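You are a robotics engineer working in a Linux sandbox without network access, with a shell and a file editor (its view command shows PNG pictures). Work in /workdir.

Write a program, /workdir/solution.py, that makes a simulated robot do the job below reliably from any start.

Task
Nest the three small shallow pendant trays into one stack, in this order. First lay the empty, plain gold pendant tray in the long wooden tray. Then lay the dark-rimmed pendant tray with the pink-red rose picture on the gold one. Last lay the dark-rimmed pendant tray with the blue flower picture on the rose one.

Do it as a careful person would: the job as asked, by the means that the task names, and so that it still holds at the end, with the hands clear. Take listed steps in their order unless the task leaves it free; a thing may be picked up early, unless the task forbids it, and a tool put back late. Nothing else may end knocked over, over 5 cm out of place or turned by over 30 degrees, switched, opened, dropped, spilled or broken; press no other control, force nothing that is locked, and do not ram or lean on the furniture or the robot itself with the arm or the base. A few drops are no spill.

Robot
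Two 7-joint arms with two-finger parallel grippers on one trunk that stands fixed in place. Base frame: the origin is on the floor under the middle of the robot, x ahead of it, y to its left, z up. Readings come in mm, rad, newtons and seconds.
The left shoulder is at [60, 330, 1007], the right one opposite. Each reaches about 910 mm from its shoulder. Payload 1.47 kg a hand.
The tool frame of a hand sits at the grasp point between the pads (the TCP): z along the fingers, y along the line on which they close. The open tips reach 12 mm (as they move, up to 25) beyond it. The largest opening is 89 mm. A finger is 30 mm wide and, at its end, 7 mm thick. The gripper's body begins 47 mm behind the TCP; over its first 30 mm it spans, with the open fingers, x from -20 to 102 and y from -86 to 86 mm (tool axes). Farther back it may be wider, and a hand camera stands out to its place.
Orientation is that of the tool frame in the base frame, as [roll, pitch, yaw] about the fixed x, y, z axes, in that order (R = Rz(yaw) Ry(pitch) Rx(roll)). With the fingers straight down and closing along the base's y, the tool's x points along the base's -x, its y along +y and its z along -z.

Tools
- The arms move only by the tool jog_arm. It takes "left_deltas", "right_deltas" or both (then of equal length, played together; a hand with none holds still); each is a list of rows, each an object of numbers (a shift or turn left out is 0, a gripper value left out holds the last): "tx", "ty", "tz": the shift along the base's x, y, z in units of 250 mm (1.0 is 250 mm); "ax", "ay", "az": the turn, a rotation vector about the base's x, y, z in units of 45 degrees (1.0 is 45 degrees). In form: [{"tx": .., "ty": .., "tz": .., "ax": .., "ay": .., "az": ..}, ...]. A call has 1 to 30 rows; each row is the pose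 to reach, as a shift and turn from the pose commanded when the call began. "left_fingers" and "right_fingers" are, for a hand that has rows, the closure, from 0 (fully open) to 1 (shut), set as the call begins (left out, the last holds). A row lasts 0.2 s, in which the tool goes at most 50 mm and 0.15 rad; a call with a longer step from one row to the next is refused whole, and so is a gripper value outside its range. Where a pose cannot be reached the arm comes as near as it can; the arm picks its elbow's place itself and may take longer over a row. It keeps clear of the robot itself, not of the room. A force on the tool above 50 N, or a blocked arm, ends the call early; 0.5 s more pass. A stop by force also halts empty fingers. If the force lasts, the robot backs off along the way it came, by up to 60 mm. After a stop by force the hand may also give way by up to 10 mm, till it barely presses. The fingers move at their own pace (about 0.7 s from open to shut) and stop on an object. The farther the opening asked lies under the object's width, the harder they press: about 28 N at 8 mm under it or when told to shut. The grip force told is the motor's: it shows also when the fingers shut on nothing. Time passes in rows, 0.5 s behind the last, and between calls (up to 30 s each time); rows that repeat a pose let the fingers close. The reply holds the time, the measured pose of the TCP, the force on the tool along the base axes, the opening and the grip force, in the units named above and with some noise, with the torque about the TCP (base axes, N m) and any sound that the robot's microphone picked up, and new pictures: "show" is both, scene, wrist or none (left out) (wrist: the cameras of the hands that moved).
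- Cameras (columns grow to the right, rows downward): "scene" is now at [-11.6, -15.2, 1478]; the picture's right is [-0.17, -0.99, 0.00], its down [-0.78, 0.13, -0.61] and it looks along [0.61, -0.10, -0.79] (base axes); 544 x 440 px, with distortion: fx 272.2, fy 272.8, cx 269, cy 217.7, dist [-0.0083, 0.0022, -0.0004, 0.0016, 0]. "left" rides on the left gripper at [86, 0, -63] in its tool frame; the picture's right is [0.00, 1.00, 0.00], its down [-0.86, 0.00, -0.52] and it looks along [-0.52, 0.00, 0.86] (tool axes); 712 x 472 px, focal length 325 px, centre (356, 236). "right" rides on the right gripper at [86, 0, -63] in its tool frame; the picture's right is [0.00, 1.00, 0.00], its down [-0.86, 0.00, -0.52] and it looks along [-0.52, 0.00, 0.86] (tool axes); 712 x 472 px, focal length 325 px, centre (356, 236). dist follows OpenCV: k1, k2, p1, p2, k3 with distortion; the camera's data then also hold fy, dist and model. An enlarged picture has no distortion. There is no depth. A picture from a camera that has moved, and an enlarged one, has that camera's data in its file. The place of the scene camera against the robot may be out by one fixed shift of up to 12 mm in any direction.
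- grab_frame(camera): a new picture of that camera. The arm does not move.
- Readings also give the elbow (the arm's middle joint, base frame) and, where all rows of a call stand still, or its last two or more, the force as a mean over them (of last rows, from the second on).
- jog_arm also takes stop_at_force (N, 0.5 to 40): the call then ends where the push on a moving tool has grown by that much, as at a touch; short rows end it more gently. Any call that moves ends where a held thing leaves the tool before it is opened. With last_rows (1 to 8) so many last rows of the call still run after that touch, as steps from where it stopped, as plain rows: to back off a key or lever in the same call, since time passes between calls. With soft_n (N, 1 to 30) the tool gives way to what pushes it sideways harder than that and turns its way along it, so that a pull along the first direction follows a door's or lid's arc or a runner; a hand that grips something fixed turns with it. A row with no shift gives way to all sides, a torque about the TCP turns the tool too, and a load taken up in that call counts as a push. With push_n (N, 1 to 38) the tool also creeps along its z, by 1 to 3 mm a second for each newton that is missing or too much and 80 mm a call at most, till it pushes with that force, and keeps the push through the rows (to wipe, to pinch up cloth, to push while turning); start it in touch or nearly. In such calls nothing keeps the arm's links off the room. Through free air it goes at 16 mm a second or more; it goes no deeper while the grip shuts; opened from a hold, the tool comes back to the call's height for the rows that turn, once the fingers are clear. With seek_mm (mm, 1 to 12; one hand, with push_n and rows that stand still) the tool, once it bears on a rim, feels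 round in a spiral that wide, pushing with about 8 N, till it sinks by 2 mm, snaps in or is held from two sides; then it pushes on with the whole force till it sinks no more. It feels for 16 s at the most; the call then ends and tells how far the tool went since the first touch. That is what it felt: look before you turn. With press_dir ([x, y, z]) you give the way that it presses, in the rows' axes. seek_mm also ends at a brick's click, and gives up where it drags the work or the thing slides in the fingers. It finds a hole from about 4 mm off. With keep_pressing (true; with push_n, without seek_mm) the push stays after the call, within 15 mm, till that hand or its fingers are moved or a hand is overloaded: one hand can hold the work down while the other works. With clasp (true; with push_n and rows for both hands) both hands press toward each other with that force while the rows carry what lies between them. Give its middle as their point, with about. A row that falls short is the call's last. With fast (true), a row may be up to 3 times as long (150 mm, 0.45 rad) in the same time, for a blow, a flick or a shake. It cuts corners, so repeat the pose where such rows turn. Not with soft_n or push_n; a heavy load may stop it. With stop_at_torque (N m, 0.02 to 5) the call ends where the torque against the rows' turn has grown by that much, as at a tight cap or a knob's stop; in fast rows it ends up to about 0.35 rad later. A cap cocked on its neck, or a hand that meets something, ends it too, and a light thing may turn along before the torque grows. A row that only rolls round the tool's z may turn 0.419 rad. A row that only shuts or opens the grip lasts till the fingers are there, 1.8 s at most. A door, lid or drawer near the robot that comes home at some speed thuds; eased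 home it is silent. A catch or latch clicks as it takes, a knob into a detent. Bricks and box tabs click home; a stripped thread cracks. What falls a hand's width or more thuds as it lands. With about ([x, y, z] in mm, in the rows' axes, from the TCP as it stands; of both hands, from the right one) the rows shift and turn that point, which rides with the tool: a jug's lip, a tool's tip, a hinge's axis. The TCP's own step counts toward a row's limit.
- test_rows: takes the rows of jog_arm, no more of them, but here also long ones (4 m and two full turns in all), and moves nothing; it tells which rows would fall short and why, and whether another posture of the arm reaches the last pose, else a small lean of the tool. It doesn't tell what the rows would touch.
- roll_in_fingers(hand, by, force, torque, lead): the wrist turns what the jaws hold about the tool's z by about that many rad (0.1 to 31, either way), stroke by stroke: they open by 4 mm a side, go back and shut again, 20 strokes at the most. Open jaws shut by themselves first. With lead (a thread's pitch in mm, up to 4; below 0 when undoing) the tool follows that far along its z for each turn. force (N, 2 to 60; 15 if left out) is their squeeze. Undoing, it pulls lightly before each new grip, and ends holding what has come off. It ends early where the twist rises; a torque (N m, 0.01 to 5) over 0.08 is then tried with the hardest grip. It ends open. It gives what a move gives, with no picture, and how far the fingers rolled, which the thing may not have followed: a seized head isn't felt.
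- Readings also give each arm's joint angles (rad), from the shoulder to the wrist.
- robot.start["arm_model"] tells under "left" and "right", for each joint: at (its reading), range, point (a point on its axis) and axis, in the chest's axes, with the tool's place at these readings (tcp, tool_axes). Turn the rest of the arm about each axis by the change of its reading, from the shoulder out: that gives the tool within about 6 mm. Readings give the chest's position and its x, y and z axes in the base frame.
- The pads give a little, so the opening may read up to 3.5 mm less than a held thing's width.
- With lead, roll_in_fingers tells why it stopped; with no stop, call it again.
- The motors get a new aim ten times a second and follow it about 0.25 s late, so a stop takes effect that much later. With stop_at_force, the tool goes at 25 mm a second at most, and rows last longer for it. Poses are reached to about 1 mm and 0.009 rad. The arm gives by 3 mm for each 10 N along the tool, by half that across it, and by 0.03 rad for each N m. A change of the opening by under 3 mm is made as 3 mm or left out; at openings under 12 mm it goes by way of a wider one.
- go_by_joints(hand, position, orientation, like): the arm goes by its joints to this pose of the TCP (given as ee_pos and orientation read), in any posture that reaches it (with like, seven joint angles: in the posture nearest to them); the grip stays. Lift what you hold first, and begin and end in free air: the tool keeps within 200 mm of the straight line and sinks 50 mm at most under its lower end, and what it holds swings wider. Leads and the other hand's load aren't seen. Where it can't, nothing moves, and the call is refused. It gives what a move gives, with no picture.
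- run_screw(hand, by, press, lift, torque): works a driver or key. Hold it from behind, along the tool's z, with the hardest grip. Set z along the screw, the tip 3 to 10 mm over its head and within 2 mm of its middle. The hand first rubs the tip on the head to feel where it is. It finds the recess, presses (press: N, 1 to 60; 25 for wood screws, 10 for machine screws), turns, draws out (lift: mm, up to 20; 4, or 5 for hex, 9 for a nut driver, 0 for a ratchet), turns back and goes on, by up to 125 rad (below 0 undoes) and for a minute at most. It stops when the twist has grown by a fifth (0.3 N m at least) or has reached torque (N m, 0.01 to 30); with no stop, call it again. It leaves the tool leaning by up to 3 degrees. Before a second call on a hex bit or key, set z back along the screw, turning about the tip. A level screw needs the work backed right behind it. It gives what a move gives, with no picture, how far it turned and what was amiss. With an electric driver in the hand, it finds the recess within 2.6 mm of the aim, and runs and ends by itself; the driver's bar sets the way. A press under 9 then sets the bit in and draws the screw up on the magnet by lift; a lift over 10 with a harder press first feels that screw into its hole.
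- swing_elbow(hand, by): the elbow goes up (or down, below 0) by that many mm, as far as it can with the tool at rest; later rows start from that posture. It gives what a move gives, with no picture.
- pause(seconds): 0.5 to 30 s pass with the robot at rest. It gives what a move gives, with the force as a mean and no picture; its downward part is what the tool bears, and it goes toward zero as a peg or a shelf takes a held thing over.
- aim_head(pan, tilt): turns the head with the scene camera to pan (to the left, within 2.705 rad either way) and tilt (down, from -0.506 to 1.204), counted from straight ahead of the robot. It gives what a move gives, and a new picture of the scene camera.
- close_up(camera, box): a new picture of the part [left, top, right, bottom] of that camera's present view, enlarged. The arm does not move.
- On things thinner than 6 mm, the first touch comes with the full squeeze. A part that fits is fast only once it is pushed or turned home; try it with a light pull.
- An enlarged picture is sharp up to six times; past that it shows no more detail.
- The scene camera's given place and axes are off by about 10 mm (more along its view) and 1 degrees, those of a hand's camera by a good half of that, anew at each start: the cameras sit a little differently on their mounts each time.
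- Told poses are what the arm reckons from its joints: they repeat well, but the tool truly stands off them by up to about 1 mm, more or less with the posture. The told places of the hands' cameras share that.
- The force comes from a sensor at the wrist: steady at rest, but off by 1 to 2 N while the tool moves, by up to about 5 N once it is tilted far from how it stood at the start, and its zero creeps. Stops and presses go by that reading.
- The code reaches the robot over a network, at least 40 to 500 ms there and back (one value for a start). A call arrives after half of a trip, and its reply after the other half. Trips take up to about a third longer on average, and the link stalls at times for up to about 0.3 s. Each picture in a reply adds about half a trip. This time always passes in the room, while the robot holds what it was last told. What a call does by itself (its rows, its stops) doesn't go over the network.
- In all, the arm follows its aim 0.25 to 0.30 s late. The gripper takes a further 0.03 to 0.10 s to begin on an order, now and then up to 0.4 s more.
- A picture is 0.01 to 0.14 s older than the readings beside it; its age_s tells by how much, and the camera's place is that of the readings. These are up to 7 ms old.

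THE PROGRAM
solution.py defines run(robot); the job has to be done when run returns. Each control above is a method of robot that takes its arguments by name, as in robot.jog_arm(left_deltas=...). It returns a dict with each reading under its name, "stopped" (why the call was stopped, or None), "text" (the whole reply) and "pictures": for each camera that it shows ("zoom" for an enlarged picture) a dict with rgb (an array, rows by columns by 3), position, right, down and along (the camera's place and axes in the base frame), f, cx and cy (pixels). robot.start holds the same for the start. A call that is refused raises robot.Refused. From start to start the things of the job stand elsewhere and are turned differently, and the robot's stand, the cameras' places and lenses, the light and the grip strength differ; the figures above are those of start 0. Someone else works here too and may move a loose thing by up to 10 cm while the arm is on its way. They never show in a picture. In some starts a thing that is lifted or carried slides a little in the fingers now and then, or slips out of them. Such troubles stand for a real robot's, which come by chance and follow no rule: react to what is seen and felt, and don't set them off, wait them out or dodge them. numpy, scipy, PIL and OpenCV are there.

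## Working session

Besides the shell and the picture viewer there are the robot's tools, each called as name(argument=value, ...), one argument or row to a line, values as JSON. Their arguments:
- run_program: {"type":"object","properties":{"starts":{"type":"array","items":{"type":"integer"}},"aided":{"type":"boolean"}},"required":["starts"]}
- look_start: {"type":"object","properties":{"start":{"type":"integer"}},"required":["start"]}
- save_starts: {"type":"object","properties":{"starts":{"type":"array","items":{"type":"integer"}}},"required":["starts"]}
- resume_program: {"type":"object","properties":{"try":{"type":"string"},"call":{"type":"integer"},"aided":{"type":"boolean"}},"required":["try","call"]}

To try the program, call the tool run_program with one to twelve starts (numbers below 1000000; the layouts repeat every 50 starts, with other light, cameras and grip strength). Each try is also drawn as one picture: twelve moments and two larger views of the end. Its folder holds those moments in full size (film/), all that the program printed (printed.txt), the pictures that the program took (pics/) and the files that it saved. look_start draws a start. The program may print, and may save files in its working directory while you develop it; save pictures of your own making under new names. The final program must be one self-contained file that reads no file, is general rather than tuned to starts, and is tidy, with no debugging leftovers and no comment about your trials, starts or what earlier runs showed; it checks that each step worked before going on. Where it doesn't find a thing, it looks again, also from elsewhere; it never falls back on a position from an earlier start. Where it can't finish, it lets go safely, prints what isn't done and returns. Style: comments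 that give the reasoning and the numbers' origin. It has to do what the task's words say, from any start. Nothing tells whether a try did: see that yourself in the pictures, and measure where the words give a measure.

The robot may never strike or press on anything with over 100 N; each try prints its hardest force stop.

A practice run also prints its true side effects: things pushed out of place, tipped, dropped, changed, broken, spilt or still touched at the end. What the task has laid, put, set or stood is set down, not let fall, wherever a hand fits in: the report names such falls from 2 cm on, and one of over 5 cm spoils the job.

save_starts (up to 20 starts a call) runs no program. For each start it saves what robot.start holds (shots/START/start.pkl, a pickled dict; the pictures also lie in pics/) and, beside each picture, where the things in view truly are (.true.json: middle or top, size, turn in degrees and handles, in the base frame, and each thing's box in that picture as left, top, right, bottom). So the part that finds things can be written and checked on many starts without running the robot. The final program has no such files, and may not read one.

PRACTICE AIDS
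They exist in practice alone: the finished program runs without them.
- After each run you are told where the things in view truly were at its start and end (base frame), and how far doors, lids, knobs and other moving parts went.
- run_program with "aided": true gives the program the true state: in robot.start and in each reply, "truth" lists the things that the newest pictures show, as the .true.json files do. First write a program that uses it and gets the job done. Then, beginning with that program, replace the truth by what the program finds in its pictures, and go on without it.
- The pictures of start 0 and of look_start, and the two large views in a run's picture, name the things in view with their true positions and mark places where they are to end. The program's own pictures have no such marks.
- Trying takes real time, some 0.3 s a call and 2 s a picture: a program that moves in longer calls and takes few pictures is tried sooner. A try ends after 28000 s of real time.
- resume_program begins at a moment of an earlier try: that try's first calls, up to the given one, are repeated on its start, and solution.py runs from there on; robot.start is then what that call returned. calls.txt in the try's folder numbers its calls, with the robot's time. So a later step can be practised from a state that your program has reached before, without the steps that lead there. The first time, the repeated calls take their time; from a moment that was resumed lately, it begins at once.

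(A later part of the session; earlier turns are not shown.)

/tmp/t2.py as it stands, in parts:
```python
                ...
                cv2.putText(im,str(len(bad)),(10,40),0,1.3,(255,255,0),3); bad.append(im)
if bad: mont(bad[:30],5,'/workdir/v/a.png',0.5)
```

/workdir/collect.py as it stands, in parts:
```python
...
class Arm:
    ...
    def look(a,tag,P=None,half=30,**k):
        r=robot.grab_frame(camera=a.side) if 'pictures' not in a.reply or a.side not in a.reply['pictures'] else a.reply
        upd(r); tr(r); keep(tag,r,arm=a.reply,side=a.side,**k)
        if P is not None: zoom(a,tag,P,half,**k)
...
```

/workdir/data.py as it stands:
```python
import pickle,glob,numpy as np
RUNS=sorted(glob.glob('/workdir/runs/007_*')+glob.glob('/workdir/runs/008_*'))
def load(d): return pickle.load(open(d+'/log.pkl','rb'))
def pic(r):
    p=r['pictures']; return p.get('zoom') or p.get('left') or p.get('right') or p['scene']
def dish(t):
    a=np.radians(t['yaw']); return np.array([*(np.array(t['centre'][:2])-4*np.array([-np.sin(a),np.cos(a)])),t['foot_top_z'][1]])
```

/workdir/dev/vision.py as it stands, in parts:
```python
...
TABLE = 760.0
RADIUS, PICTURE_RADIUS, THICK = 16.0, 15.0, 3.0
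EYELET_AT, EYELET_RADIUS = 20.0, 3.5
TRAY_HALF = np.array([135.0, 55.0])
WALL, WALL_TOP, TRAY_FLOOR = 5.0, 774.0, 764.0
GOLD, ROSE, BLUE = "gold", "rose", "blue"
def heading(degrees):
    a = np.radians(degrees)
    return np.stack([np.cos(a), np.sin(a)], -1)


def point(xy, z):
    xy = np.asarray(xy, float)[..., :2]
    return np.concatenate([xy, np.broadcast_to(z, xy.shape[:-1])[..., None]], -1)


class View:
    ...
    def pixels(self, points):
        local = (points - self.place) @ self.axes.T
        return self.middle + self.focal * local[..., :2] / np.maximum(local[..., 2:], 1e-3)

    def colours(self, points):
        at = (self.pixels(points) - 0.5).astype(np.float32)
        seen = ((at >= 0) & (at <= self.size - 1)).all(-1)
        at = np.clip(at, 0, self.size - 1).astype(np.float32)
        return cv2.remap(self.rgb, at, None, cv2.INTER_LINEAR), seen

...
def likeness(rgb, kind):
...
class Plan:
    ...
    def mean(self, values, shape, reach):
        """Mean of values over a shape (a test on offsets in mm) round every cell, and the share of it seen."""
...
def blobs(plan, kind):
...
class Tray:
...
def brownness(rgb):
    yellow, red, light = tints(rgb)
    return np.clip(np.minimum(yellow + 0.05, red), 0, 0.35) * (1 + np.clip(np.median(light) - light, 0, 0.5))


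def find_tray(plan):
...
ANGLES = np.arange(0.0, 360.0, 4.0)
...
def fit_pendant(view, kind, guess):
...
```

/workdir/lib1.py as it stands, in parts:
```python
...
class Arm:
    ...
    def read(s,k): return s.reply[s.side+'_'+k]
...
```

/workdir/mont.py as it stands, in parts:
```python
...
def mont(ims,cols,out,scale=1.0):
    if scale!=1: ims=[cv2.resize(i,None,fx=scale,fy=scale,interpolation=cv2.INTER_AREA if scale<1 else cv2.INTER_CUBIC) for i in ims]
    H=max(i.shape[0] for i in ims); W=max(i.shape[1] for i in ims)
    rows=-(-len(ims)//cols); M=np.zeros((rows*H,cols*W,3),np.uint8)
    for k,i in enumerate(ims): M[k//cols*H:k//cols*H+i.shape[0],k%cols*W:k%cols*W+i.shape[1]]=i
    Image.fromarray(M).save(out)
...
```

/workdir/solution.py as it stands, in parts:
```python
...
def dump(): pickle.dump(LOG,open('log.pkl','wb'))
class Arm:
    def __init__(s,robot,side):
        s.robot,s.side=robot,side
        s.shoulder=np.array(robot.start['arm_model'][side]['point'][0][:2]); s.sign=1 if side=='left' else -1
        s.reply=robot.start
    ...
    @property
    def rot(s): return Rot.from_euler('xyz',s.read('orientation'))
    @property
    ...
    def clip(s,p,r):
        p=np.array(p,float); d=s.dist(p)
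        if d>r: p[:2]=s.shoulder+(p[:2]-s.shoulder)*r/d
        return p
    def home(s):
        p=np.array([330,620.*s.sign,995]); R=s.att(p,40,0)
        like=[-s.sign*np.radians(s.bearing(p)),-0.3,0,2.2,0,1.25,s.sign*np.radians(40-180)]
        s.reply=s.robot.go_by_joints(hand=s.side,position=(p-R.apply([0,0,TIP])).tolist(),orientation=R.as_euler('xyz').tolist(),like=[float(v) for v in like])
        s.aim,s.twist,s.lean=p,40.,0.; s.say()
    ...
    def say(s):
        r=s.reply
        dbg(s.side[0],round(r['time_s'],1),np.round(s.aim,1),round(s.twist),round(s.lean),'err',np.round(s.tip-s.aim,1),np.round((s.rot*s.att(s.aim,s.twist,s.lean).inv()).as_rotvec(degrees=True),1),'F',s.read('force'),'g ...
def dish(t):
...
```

View /workdir/v/a.png

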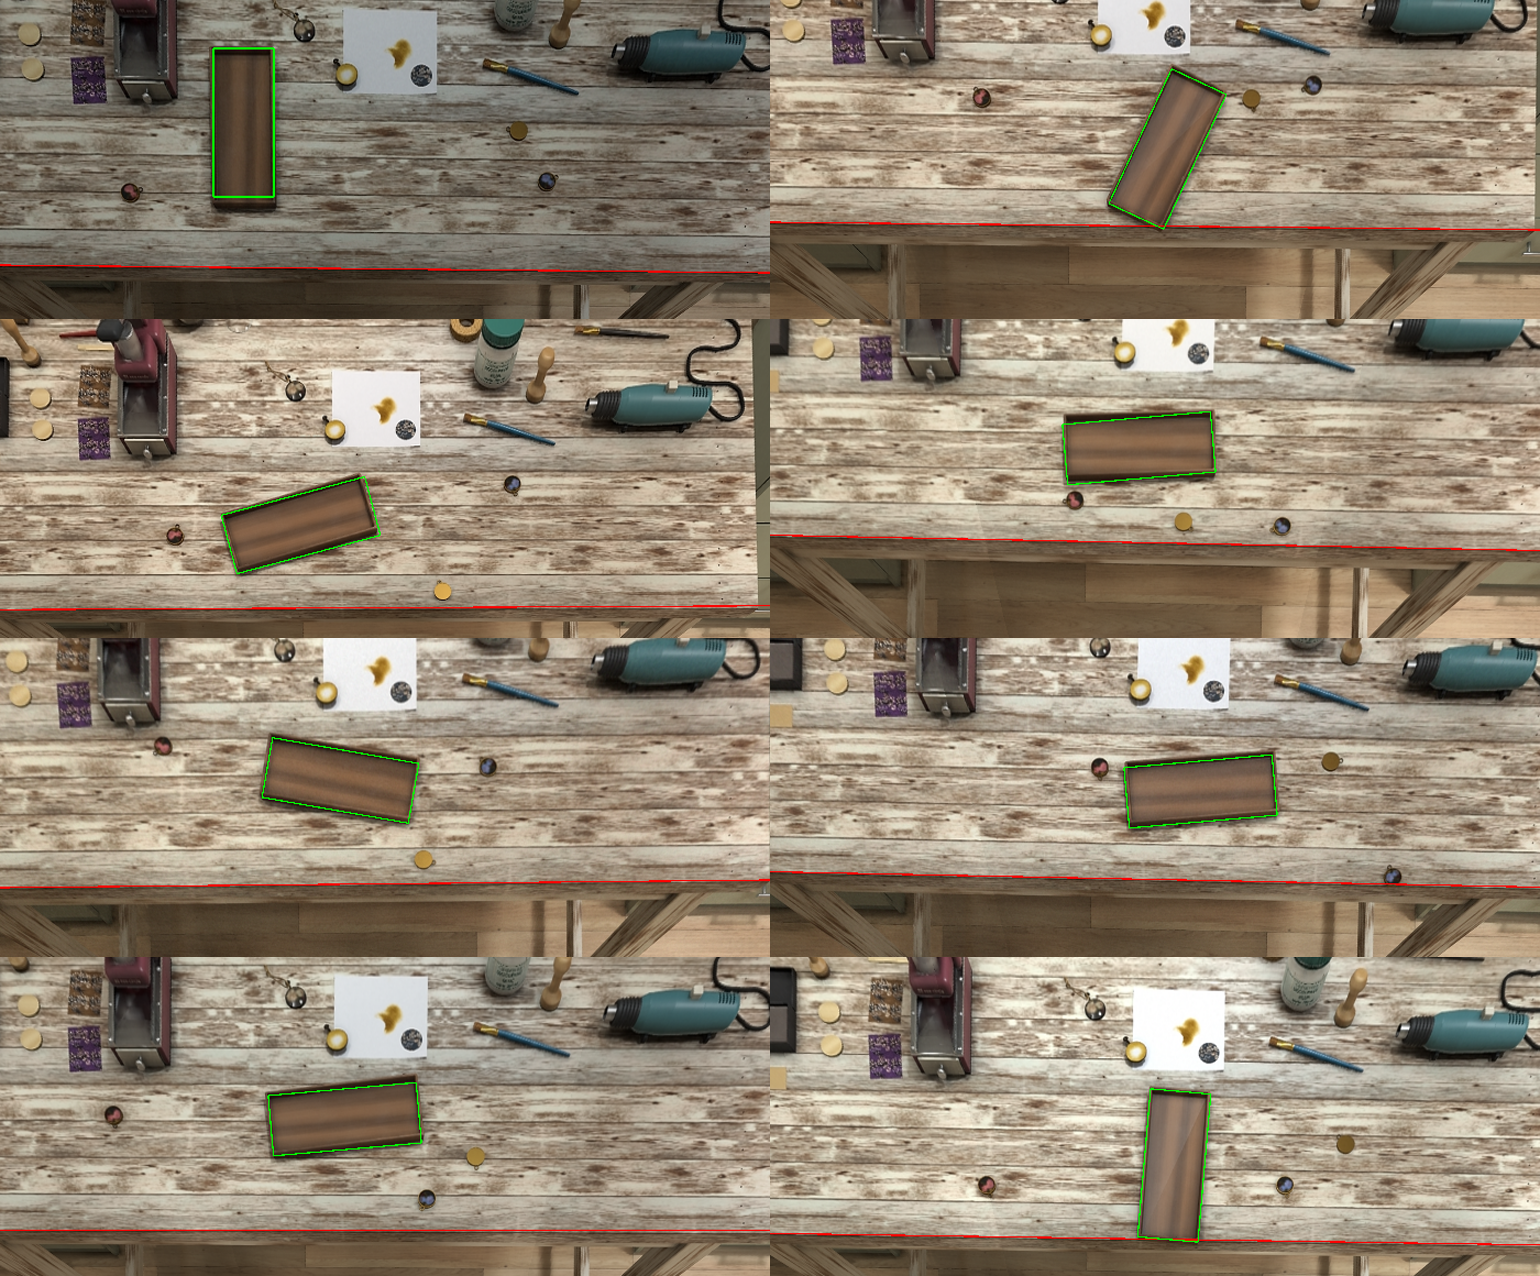

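```bash
cd /workdir && sed -i 's/mont(bad\[:30\],5/mont([bad[i] for i in (2,3,4,6,11,12,13,15,16,17,18,20,21,25,27,29,30,32,33,34)],5/' /tmp/t2.py && python3 /tmp/t2.py >/dev/null
```

```text
(no output)
```

View /workdir/v/a.png

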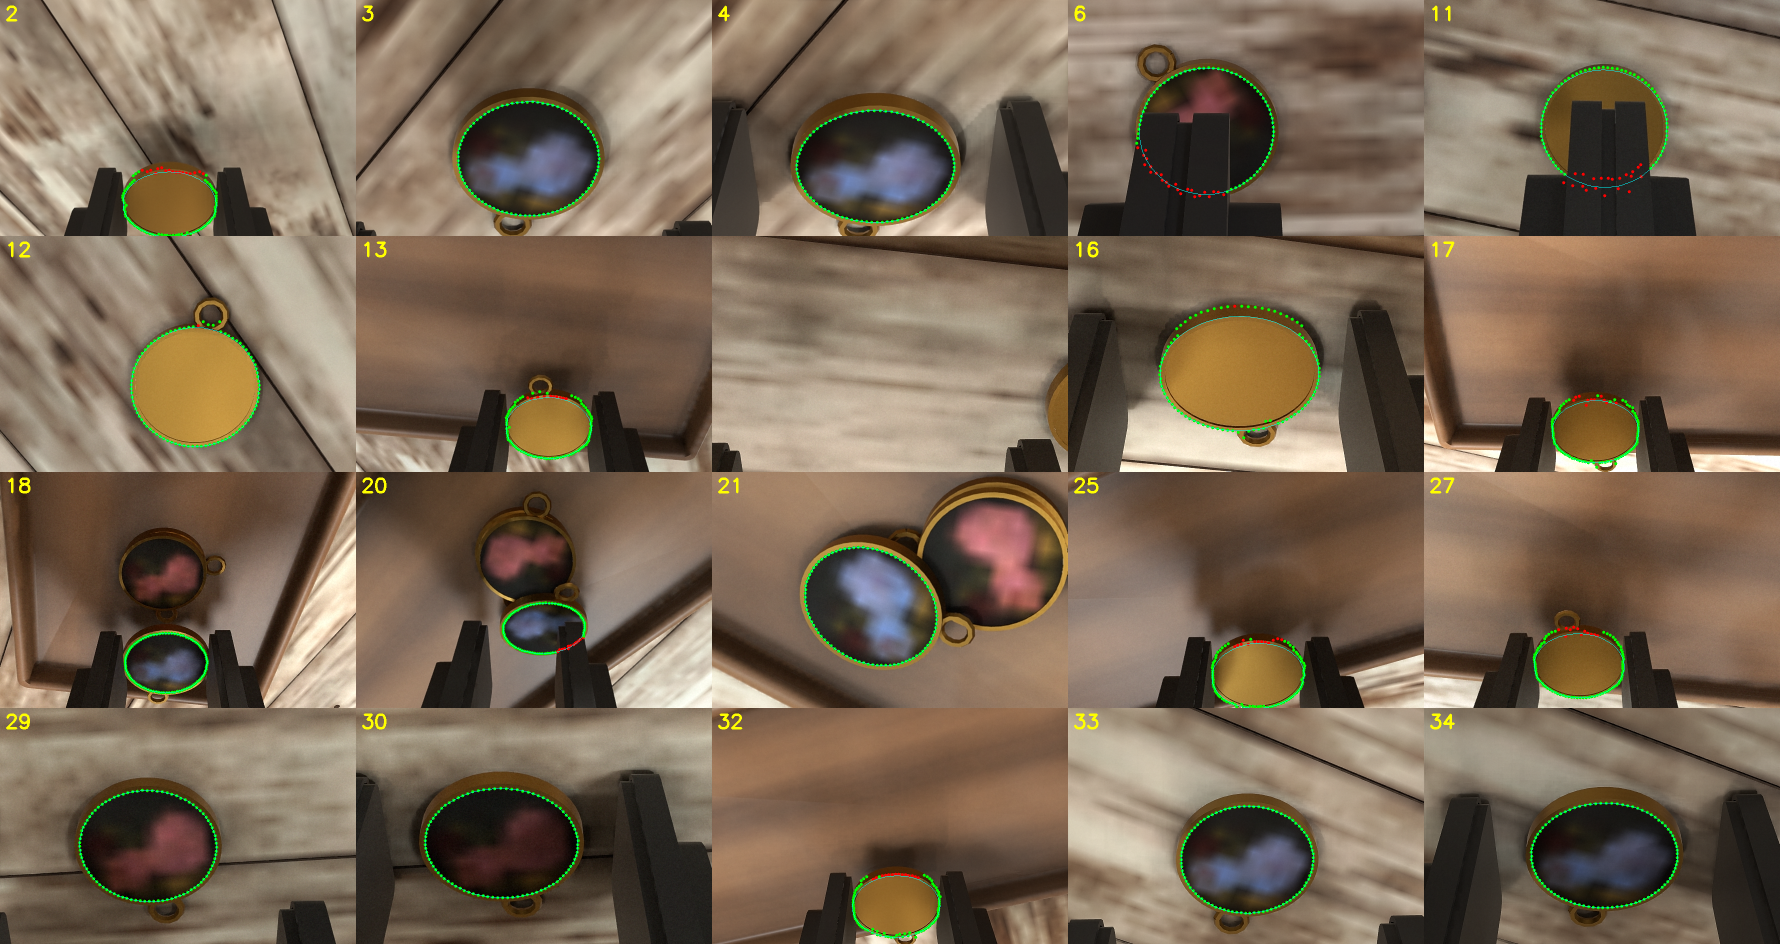

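```bash
cd /workdir && cat > /tmp/t3.py <<'E'
exec(open('/tmp/t2.py').read().split("    for side,rr in rows.items():")[0]+'''
    for side,rr in rows.items():
        rr=[x for x in rr if x[1]!='sightz' and x[7]['tilt']==0]
        if len(rr)<8: continue
        def res(p): return np.array([v.place+R.apply(p[:3]+Rotation.from_rotvec(p[3:6]).apply(R.inv().apply((D.centre-v.place)*(1+p[7]))))-P-point(p[6]*heading(tt['yaw']+90),0)-[p[8],p[9],0] for _,_,_,D,P,R,v,tt,*_ in rr])
        f=least_squares(lambda p:np.r_[res(p).ravel(),p[3:6]*30,p[7]*30,p[8:]*.3],np.zeros(10),loss='cauchy'); E=res(f.x)
        print(d[-12:],side,len(rr),'cal',f.x[:3].round(1),np.degrees(f.x[3:6]).round(2),f.x[6:].round(3),'rms',np.sqrt((E**2).mean(0)).round(2))
        if 'start8' in d:
            for e,x in zip(E,rr): print(x[:3],e.round(1),x[4],x[7]['yaw'],x[5].as_euler('xyz',degrees=True).round())
''')
E
python3 /tmp/t3.py
```

```text
s/007_start1 left 15 cal [ 4.3  9.5 -0.8] [-0.34 -0.67  0.11] [ 0.518 -0.01  -0.94  -0.397] rms [0.37 0.37 1.1 ]
s/007_start1 right 11 cal [5.1 2.2 0.6] [-0.35  0.57  0.  ] [-0.416 -0.006  0.374 -1.653] rms [0.17 0.17 0.65]
/workdir/runs/007_start15 57 draglookz blue no blob
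/007_start15 left 10 cal [-4.7  8.4 10.2] [ 0.15 -0.1  -0.04] [ 1.525 -0.013 -0.02   0.029] rms [0.46 0.14 0.41]
/007_start15 right 23 cal [ 7.6 -2.5 -9.8] [ 0.22  0.46 -1.11] [-0.069 -0.008 -0.784  0.347] rms [0.52 0.31 0.81]
/workdir/runs/008_start10 8 lowz gold None
/008_start10 left 12 cal [ 8.7  2.1 -7.7] [-0.79  0.19 -0.04] [-0.371 -0.009 -0.685  1.091] rms [0.23 0.36 0.6 ]
/008_start14 left 15 cal [-0.6 -1.1  6.9] [-0.21 -0.18  0.01] [ 0.18  -0.008  0.935  0.076] rms [0.1  0.12 0.2 ]
/008_start14 right 11 cal [9.8 8.8 0.1] [0.83 0.57 0.01] [-2.172 -0.006  0.412  1.185] rms [0.37 0.33 0.62]
/workdir/runs/008_start2 52 draglookz blue no blob
s/008_start2 left 17 cal [-2.7  6.3  3.7] [ 0.43 -0.16  0.75] [-0.635 -0.006 -0.052  0.273] rms [0.4  0.42 0.61]
s/008_start3 right 12 cal [ 4.6 -3.  -1.1] [-0.4   0.02 -0.11] [ 0.024 -0.011  0.934  0.006] rms [0.42 0.25 0.53]
s/008_start4 left 12 cal [ 6.1  5.9 -4.6] [-0.14  0.11 -0.13] [-0.094 -0.014  0.878  0.009] rms [0.67 0.24 0.85]
s/008_start8 right 8 cal [ 9.6 -2.8 -5.7] [-0.64 -0.27  0.  ] [-0.19  -0.008 -1.372  0.406] rms [0.41 0.36 0.58]
(6, 'highz', 'gold') [-0.  -0.4  0.8] [ 648.98116168 -340.62423612  763.        ] -49.0 [-180.    0. -141.]
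(8, 'lowz', 'gold') [-0.1  0.2  0.1] [ 648.98116168 -340.62423612  763.        ] -49.0 [ 180.    0. -149.]
(10, 'touchz', 'gold') [-0.4 -0.1  0.5] [ 648.98116168 -340.62423612  763.        ] -49.0 [ 180.    0. -149.]
(14, 'placedz', 'gold') [ 0.5 -0.4  0.8] [600.30540729 -28.93923101 767.        ] -10.0 [ 180.    0. -111.]
(26, 'highz', 'blue') [-0.1  0.1 -0.7] [ 572.88118291 -231.03231242  763.        ] 104.0 [-180.    0. -129.]
(28, 'lowz', 'blue') [-0.7 -0.3 -0.5] [ 572.88118291 -231.03231242  763.        ] 104.0 [180.   0.  25.]
(30, 'touchz', 'blue') [ 0.1  0.4 -0.2] [ 572.88118291 -231.03231242  763.        ] 104.0 [180.   0.  25.]
(34, 'placedz', 'blue') [ 0.7  0.7 -0.4] [601.29126458 -29.50157363 773.        ] -112.0 [-180.    0.  169.]
```

```bash
cd /workdir && python3 - <<'E'
s=open('dev/vision.py').read()
s=s.replace("16.0, 15.0, 3.0","16.0, 14.9, 3.0")
s+='''

def refine_tray(view, tray):
    """Shift and turn the outline until it parts brown from not brown best."""
    spots, normals = [], []
    for k in (0, 1):
        for sign in (-1, 1):
            run = np.arange(4 - TRAY_HALF[1 - k], TRAY_HALF[1 - k] - 3, 3.0)[:, None] * np.eye(2)[1 - k]
            spots.append(run + sign * TRAY_HALF * np.eye(2)[k])
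            normals.append(0 * run + sign * np.eye(2)[k])
    spots, normals = np.vstack(spots), np.vstack(normals)

    def contrast(pose, band):
        tray = Tray(pose[:2], pose[2])
        xy, out = tray.middle + spots @ tray.axes, normals @ tray.axes
        z = np.where(((view.place[:2] - xy) * out).sum(1) > 0, TABLE, WALL_TOP)
        across = np.linspace(-band, band, 12)
        rgb, seen = view.colours(point(xy[:, None] + across[:, None] * out[:, None], z[:, None]))
        return np.mean((brownness(rgb) @ -np.sign(across)) * seen.all(1)) / 6

    pose = np.r_[tray.middle, tray.yaw]
    for band in (10, 4):
        pose = minimize(lambda p: -contrast(p, band), pose, method="Nelder-Mead", options=dict(
            initial_simplex=pose + np.r_[np.zeros((1, 3)), np.diag([0.5, 0.5, 0.25])] * band, xatol=0.1, fatol=1e-4)).x
    return contrast(pose, 4), Tray(pose[:2], pose[2])


def overhang(view, disc, layers):
    """How far a pendant under this one is off its middle."""
    lower = disc.centre - [0, 0, THICK]
    ticks = np.arange(-24, 24.1, 0.5)
    shifts = np.stack(np.meshgrid(ticks, ticks), -1).reshape(-1, 2)
    rim = shifts[:, None] + 15.5 * heading(ANGLES[::2])
    sight = (view.place - lower)[:2] / (view.place - lower)[2]
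    hidden = np.min([np.linalg.norm(rim + h * sight, axis=-1) for h in np.linspace(THICK, -THICK * layers, 5)], 0) < RADIUS + 0.5
    gold = likeness(view.colours(lower + point(rim, 0))[0], GOLD)
    score = (gold * ~hidden).sum(1) / np.maximum((~hidden).sum(1), 15)
    good = score > 0.6
    return (np.linalg.norm(shifts[good], axis=1).max() if good.any() else 0.0), score.max()
'''
open('dev/vision.py','w').write(s)
E
cat > /tmp/t4.py <<'E'
import sys,time; sys.path[:0]=['/workdir','/workdir/dev']
from data import *; from vision import *; from mont import mont
K={'empty pendant tray':'gold','rose pendant':'rose','bluebell pendant':'blue'}
ims=[]
for d in RUNS:
    L=load(d)
    for i,(t,r,k) in enumerate(L):
        if t=='tray':
            T={x['name']:x for x in r['truth']}; w=T['work tray']; c=np.array(w['top'][:2]); v=View(pic(r)); t0=time.time()
            s,tr=find_tray(Plan([v],c-260,c+260,767,4.0)); s2,t2=refine_tray(v,tr)
            print(d[-8:],round(s,2),round(s2,2),tr.middle-c,(t2.middle-c).round(1),round((t2.yaw-w['yaw']+90)%180-90,1),round(time.time()-t0,2))
            im=v.rgb.astype(np.uint8).copy()
            for z in (760,774): cv2.polylines(im,[v.pixels(point(t2.middle+(np.array([[1,1],[1,-1],[-1,-1],[-1,1]])*TRAY_HALF)@t2.axes,z)).astype(np.int32)],True,(0,255,0),1)
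            ims.append(im)
        if t in('placedz','sightz') and k['name']!='empty pendant tray':
            T={x['name']:x for x in L[i-1][1]['truth']}
            nm=k['name'] if t=='placedz' else 'rose pendant'
            if nm not in T or (t=='sightz' and k['name']==nm): continue
            kind=K[nm]; P=dish(T[nm]); v=View(pic(r))
            b=blobs(Plan([View(pic(L[i-1][1]))],P[:2]-40,P[:2]+40,P[2],1.0),kind)
            D=fit_pendant(v,kind,point(b[0][1],P[2])) if b else None
            if D is None: print('none',i); continue
            t0=time.time(); o=overhang(v,D,1 if kind=='rose' else 2)
            print('    ',t,kind,P[2],np.round(o,2),[np.linalg.norm(dish(T[n])[:2]-P[:2]).round(1) for n in K if n in T and n!=nm],round(time.time()-t0,2))
mont(ims,4,'/workdir/v/a.png',0.68)
E
python3 /tmp/t4.py | sed 's/np.float64//g'
```

```text
7_start1 0.19 0.16 [16.  4.] [6.9 7.3] -0.4 0.29
     placedz rose 770.0 [0.   0.18] [(0.8), (537.1)] 0.11
none 60
     placedz blue 763.0 [0.   0.23] [(346.8), (346.8)] 0.09
     sightz rose 770.0 [0.   0.32] [(0.8), (26.5)] 0.09
     placedz blue 773.0 [0.   0.28] [(1.6), (0.9)] 0.09
_start15 0.18 0.12 [0. 8.] [-5.9 11.4] -1.5 0.27
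none 74
none 83
none 92
     placedz blue 770.0 [7.07 0.96] [(4.9), (335.0)] 0.09
_start10 0.18 0.13 [ 8. -4.] [  7.6 -11.8] 0.3 0.27
     placedz rose 770.0 [0.   0.25] [(0.8), (335.4)] 0.08
none 36
     placedz blue 763.0 [0.   0.18] [(222.2), (221.5)] 0.09
     sightz rose 770.0 [0.  0.3] [(0.8), (26.9)] 0.08
     placedz blue 773.0 [0.  0.3] [(0.7), (0.4)] 0.08
_start14 0.17 0.12 [16. 16.] [10.7 11.3] 0.6 0.27
none 86
     placedz blue 766.0 [0.   0.38] [(1.0), (303.7)] 0.08
none 96
     placedz blue 766.0 [0.   0.27] [(1.4), (303.0)] 0.08
none 106
     placedz blue 766.0 [0.   0.27] [(0.5), (303.0)] 0.08
none 116
     placedz blue 766.0 [0.   0.27] [(1.2), (302.9)] 0.08
none 126
     placedz blue 766.0 [0.  0.3] [(0.3), (302.8)] 0.08
8_start2 0.14 0.16 [ 4. -4.] [ 0.5 -2.3] -1.3 0.27
     placedz rose 770.0 [0.   0.33] [(1.1), (325.9)] 0.08
none 37
     placedz blue 763.0 [0.   0.18] [(283.6), (284.5)] 0.08
     sightz rose 770.0 [3.61 0.71] [(1.1), (28.6)] 0.08
8_start3 0.19 0.13 [4. 8.] [1.  5.8] -0.4 0.27
     placedz rose 763.0 [0.   0.19] [(187.9), (544.5)] 0.08
     placedz rose 770.0 [0.   0.34] [(0.6), (407.8)] 0.08
     sightz rose 770.0 [0.   0.31] [(0.6), (26.7)] 0.08
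     placedz blue 773.0 [0.   0.27] [(2.2), (1.9)] 0.08
8_start4 0.14 0.12 [ 8. 12.] [ 1.8 16.7] -0.4 0.27
     placedz rose 770.0 [3.54 0.68] [(1.9), (182.5)] 0.09
     sightz rose 770.0 [3.54 0.63] [(1.9), (26.3)] 0.09
     placedz blue 773.0 [0.   0.33] [(0.4), (1.6)] 0.09
8_start8 0.19 0.12 [4. 8.] [-3.   7.8] 0.2 0.28
     placedz rose 770.0 [0.   0.28] [(0.6), (203.5)] 0.09
     sightz rose 770.0 [0.   0.28] [(0.6), (29.0)] 0.08
     placedz blue 773.0 [0.   0.21] [(1.1), (1.3)] 0.08
```

View /workdir/v/a.png

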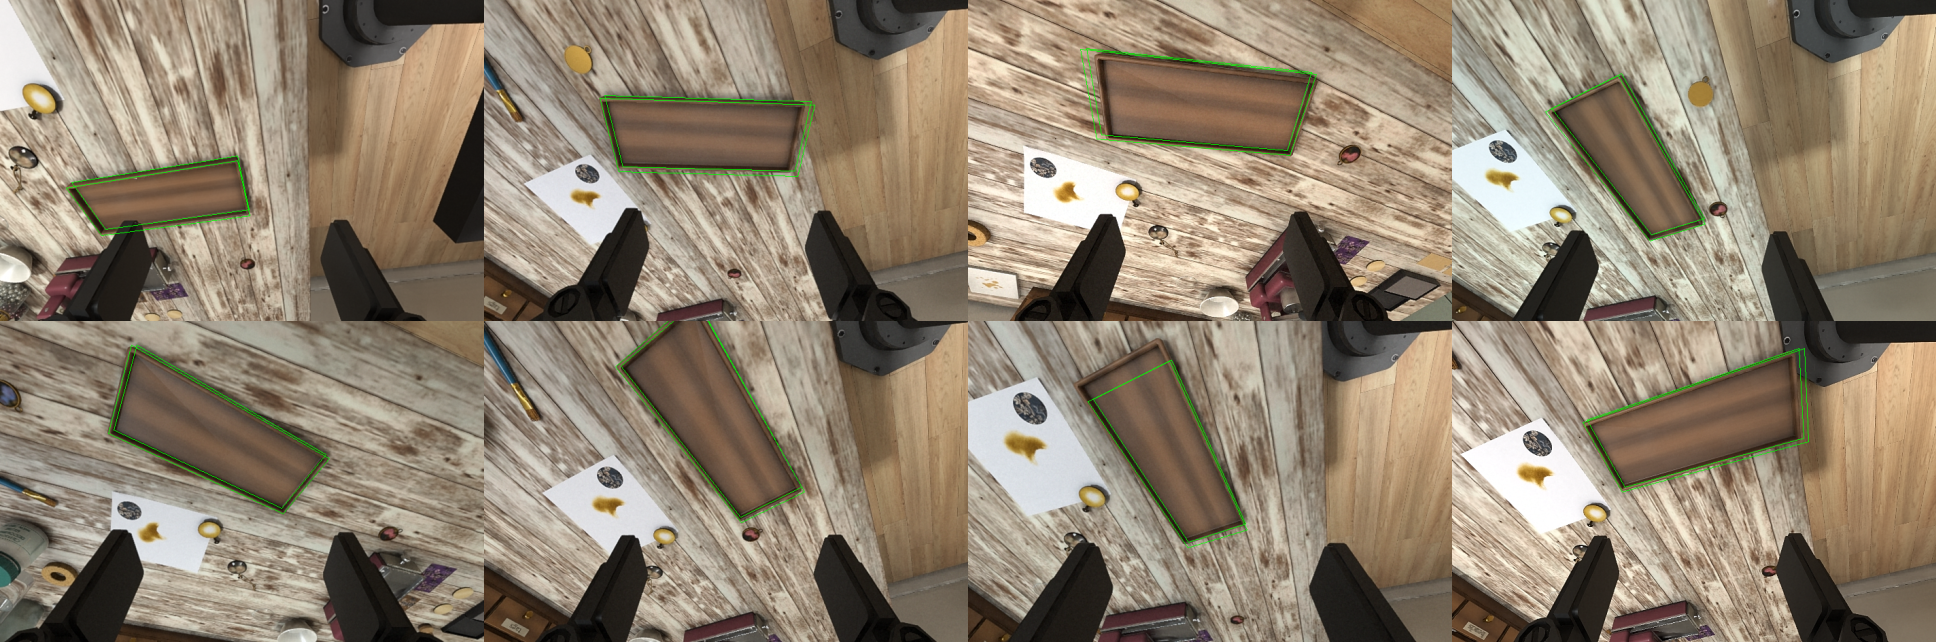

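```bash
cd /workdir && cat > dev/sol.py <<'E'
"""Nest three pendant trays in the long wooden tray: the gold one, the rose on it, the blue flower on top.

The job runs as rounds of "look, decide, do one thing". A round finds the pendant whose turn it is and
either accepts it as laid, slides it to where it can be gripped, sets it down for the other hand, or lays
it. Since every round begins with a look, a slip or a thing moved by someone else costs only a round.

Lengths are in mm, angles in degrees, places in the base frame.
"""
import cv2
import numpy as np
from scipy.ndimage import gaussian_filter1d
from scipy.optimize import least_squares, minimize
from scipy.spatial.transform import Rotation

GOLD, ROSE, BLUE = ORDER = ("gold", "rose", "blue flower")

# Sizes of the things. A pendant is a 32 x 3 dish with a rim of about 1 and an eyelet of 8 on one side;
# the wooden tray is 270 x 110 x 14, with walls of 5 and a floor of 4.
TABLE, TRAY_FLOOR, WALL_TOP = 760.0, 764.0, 774.0
RADIUS, PICTURE_RADIUS, THICK = 16.0, 14.9, 3.0
EYELET_AT, EYELET_RADIUS = 20.0, 3.5
TRAY_HALF, WALL = np.array([135.0, 55.0]), 5.0

# The hand. All places of a hand are those of its "tip": the point between the fingertips.
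TIP = 25.0                    # the fingertips stand this far beyond the TCP at a pendant's width
WRIST = 260.0                 # from the tip back to the wrist
REACH = 705.0                 # from shoulder to wrist: a little short of the straight arm
FULL_GAP = 89.0
OPEN_GAP = 45.0               # 6.5 of play on either side of a pendant, and still fits the tray
GRIP_GAP = 22.0               # 10 under the pendant's width gives the full squeeze
HOLD_GAP = 28.0               # held, the gap reads over this (the pads give up to 3.5); empty, GRIP_GAP
OPEN_TIPS = 1.5               # at OPEN_GAP the fingertips stand this much short of the tip
FINGER_HALF, FINGER_THICK = 15.0, 10.0    # 7 thick at the end, about 10 at the height of the tray's wall
TWISTS = np.arange(20.0, 341.0, 5.0)      # the last joint's range leaves out 20 either side of twist 0
UPRIGHT = np.zeros(2)
FINGERS_DOWN = Rotation.from_matrix(np.diag([-1.0, 1.0, -1.0]))

# Heights of the tip.
CARRY = WALL_TOP + 9          # just over the wall, so that a pendant that slips falls only 2 cm
HOVER = 800.0                 # a close look; what lies below is still seen past the fingers
LOOK = 890.0                  # shows 10 cm all round, as far as a thing may have been moved
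SURVEY = 960.0                # shows the whole wooden tray
PARK = np.array([450.0, 660.0, 995.0])    # beside the scene camera's view of the table, over all on it

SIGHT_OFFSET = 36.0           # a pendant this far toward the hand camera isn't hidden by the held one
NESTED = 3.0                  # pendants count as nested within a tenth of their width
FLAT = 4.0                    # a pendant with an edge up on another leans by 5.4 at least
ROUNDS = 40                   # a plain job takes 6 rounds; the rest is for slips and slides
ANGLES = np.arange(0.0, 360.0, 4.0)


class Mishap(Exception):
    """A step did not work; the next round looks at how things stand."""


class Unfinished(Exception):
    """The job cannot be finished."""


# ---------------------------------------------------------------- geometry

def heading(degrees):
    angle = np.radians(degrees)
    return np.stack([np.cos(angle), np.sin(angle)], -1)


def direction(xy):
    return np.degrees(np.arctan2(xy[..., 1], xy[..., 0]))


def length(vectors):
    return np.linalg.norm(vectors, axis=-1)


def skew(a, b):
    """The angle between two lines, 0 to 90."""
    return np.abs((a - b + 90) % 180 - 90)


def point(xy, z):
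    xy = np.asarray(xy, float)[..., :2]
    return np.concatenate([xy, np.broadcast_to(z, xy.shape[:-1])[..., None]], -1)


def grid(low, high, step):
    return np.stack(np.meshgrid(*(np.arange(a, b + step / 2, step) for a, b in zip(low, high)), indexing="ij"), -1)


class Tray:
    """The outline of the wooden tray."""

    def __init__(self, middle, yaw):
        self.middle, self.yaw = np.array(middle, float), yaw
        self.axes = heading(np.array([yaw, yaw + 90]))

    def outside(self, xy):
        """The distance from the outline, below zero within it."""
        beyond = np.abs((xy - self.middle) @ self.axes.T) - TRAY_HALF
        return length(np.maximum(beyond, 0)) + np.minimum(beyond.max(-1), 0)

    def off_wall(self, xy):
        return np.abs(self.outside(xy) + WALL / 2) - WALL / 2

    def floor(self, xy):
        return TRAY_FLOOR if self.outside(xy) < -WALL / 2 else TABLE


class Disc:
    """The top face of a pendant. Its slope is the way its normal leans, in rad."""

    def __init__(self, centre, slope=(0.0, 0.0)):
        self.centre, self.slope = np.array(centre, float), np.array(slope, float)
        self.xy, self.top = self.centre[:2], self.centre[2]
        self.tilt = np.degrees(length(self.slope))
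        self.axes = Rotation.from_rotvec([-self.slope[1], self.slope[0], 0]).as_matrix().T
        self.eyelet = self.view = None

    def at(self, offsets):
        return self.centre + offsets @ self.axes[:2]

    def rays(self, radii):
        return self.at(heading(ANGLES)[:, None] * np.asarray(radii)[:, None])


# ---------------------------------------------------------------- pictures

class View:
    """A picture with the place and axes of its camera."""

    def __init__(self, picture):
        self.rgb = np.asarray(picture["rgb"], np.float32)
        self.place = np.array(picture["position"], float)
        self.axes = np.array([picture[name] for name in ("right", "down", "along")], float)
        self.focal = np.array([picture["f"], picture.get("fy", picture["f"])])
        self.middle = np.array([picture["cx"], picture["cy"]])
        self.size = np.array(self.rgb.shape[1::-1])

    def pixels(self, points):
        local = (points - self.place) @ self.axes.T
        return self.middle + self.focal * local[..., :2] / np.maximum(local[..., 2:], 1e-3)

    def colours(self, points):
        """The colours at a table of points, and which of them are in the picture."""
        at = self.pixels(points) - 0.5
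        inside = np.clip(at, 0, self.size - 1)
        return cv2.remap(self.rgb, inside.astype(np.float32), None, cv2.INTER_LINEAR), (at == inside).all(-1)

    def box(self, points):
        """The part of the picture to enlarge for these points; a sixth at least, as less is no sharper."""
        at = self.pixels(points).reshape(-1, 2)
        span = np.clip(at.max(0) - at.min(0), self.size / 6, self.size)
        corner = np.clip((at.max(0) + at.min(0) - span) / 2, 0, self.size - span)
        return [int(v) for v in (*corner, *(corner + span))]


class Plan:
    """Pictures redrawn as seen from straight above, for things at height z."""

    def __init__(self, views, low, high, z, step):
        self.xy, self.step = grid(low, high, step), step
        self.rgb = np.zeros(self.xy.shape[:2] + (3,), np.float32)
        self.seen = np.zeros(self.xy.shape[:2], bool)
        for view in views:
            rgb, seen = view.colours(point(self.xy, z))
            self.rgb[seen & ~self.seen] = rgb[seen & ~self.seen]
            self.seen |= seen

    def band_mean(self, values, distance, inner, outer, reach):
        """Round every cell: the mean of values where distance(offset) is in a band, and the share seen."""
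        reach = self.step * np.ceil(reach / self.step)
        distances = distance(grid((-reach, -reach), (reach, reach), self.step))
        kernel = ((distances >= inner) & (distances <= outer)).astype(np.float32)
        total, share = (cv2.filter2D((layer * self.seen).astype(np.float32), -1, kernel / kernel.sum(),
                                     borderType=cv2.BORDER_CONSTANT) for layer in (values, 1))
        return total / np.maximum(share, 0.05), share

    def ring_mean(self, values, inner, outer):
        return self.band_mean(values, length, inner, outer, outer)


def tints(rgb):
    """Yellowness, redness and lightness as logarithms, so that the first two don't change with the light."""
    r, g, b = np.moveaxis(np.log(rgb + 8), -1, 0)    # the 8 keeps the grain of black parts colourless
    return g - b, r - g, (r + g + b) / 3


def goldness(rgb):
    """About 0.6 on gold, 0.45 where it glares, and near 0 on wood, which is as red as it is yellow."""
    yellow, red, _ = tints(rgb)
    return yellow - np.abs(red)


def likeness(rgb, kind):
    """0 to 1: how far a colour is that of this pendant's face."""
    yellow, red, _ = tints(rgb)
    if kind == GOLD:
        return np.clip((goldness(rgb) - 0.1) / 0.35, 0, 1)
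    if kind == ROSE:    # red less yellow is 0.8 on the rose and 0 on wood; purple has far less yellow
        return np.clip((red - yellow - 0.25) / 0.3, 0, 1) * (yellow > -0.35)
    return np.clip((-yellow - 0.05) / 0.2, 0, 1) * (red < 0.1)    # the flower's yellowness is -0.4


def brownness(rgb):
    """About 0.4 on the wooden tray and 0.1 on the whitewashed table, whose brown streaks are lighter."""
    yellow, red, light = tints(rgb)
    return np.clip(np.minimum(yellow + 0.05, red), 0, 0.35) * (1 + np.clip(np.median(light) - light, 0, 0.5))


def find_blobs(plan, kind):
    """Pendant-sized patches of the right colour as (score, place), best first. A pendant scores near 1."""
    like = likeness(plan.rgb, kind)
    inside, share = plan.ring_mean(like, 0, 14 if kind == GOLD else 11)
    around = plan.ring_mean(like, 17, 26)[0]
    if kind == GOLD:
        score = inside - around
    else:    # a flower fills about half of its picture, and has a dark border
        light = tints(plan.rgb)[2]
        dark = plan.ring_mean(light, 18, 24)[0] - plan.ring_mean(light, 11, 14)[0]
        score = 2 * np.maximum(inside - 3 * around, 0) * np.clip(0.4 + dark, 0, 1)
    score[share < 0.8] = 0
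    blobs = []
    while score.max() > 0.15 and len(blobs) < 4:
        cell = np.unravel_index(score.argmax(), score.shape)
        blobs.append((score[cell], plan.xy[cell]))
        score[length(plan.xy - plan.xy[cell]) < 25] = 0
    return blobs


def rim_edges(view, disc, kind, reach, blur):
    """The best edge on each ray, within reach of the disc's: the gold one's outline, or a picture's border."""
    step, margin = 0.05, 20
    radii = (RADIUS if kind == GOLD else PICTURE_RADIUS) + np.arange(-reach / step - margin, reach / step + margin) * step
    points = disc.rays(radii)
    rgb, seen = view.colours(points)
    rgb = gaussian_filter1d(rgb, blur / step, axis=1)
    if kind == GOLD:
        signal = -3 * np.clip(goldness(rgb), 0.05, 0.5)
    else:    # from the black border to the rim, both the light and the share of gold in it jump
        signal = np.log(np.maximum(rgb[..., :2].min(-1) - rgb[..., 2], 0) + 8) + tints(rgb)[2]
    shift = int(2 * blur / step)
    rise = gaussian_filter1d(np.roll(signal, -shift, 1) - np.roll(signal, shift, 1), blur / step, axis=1) * seen
    rays, best = np.arange(len(ANGLES)), margin + rise[:, margin:-margin].argmax(1)
    return points[rays, best], radii[best], rise[rays, best] > 0.3    # grain stays well under 0.3


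def on_one_oval(radii, strong):
    """The largest set of edges that one oval (two harmonics through five spread rays) passes within 0.6."""
    count = len(ANGLES)
    waves = np.c_[np.ones(count), heading(ANGLES), heading(2 * ANGLES)]
    random = np.random.default_rng(0)
    picks = (np.arange(5) * count // 5 + random.integers(0, count, (200, 1)) + random.integers(-5, 6, (200, 5))) % count
    ovals = np.linalg.solve(waves[picks], radii[picks][..., None])[..., 0] @ waves.T
    agree = (np.abs(ovals - radii) < 0.6) & strong
    return agree[agree.sum(1).argmax()]


def rim_misfit(view, disc, kind, edges):
    sight, rays = view.place - disc.centre, edges - view.place
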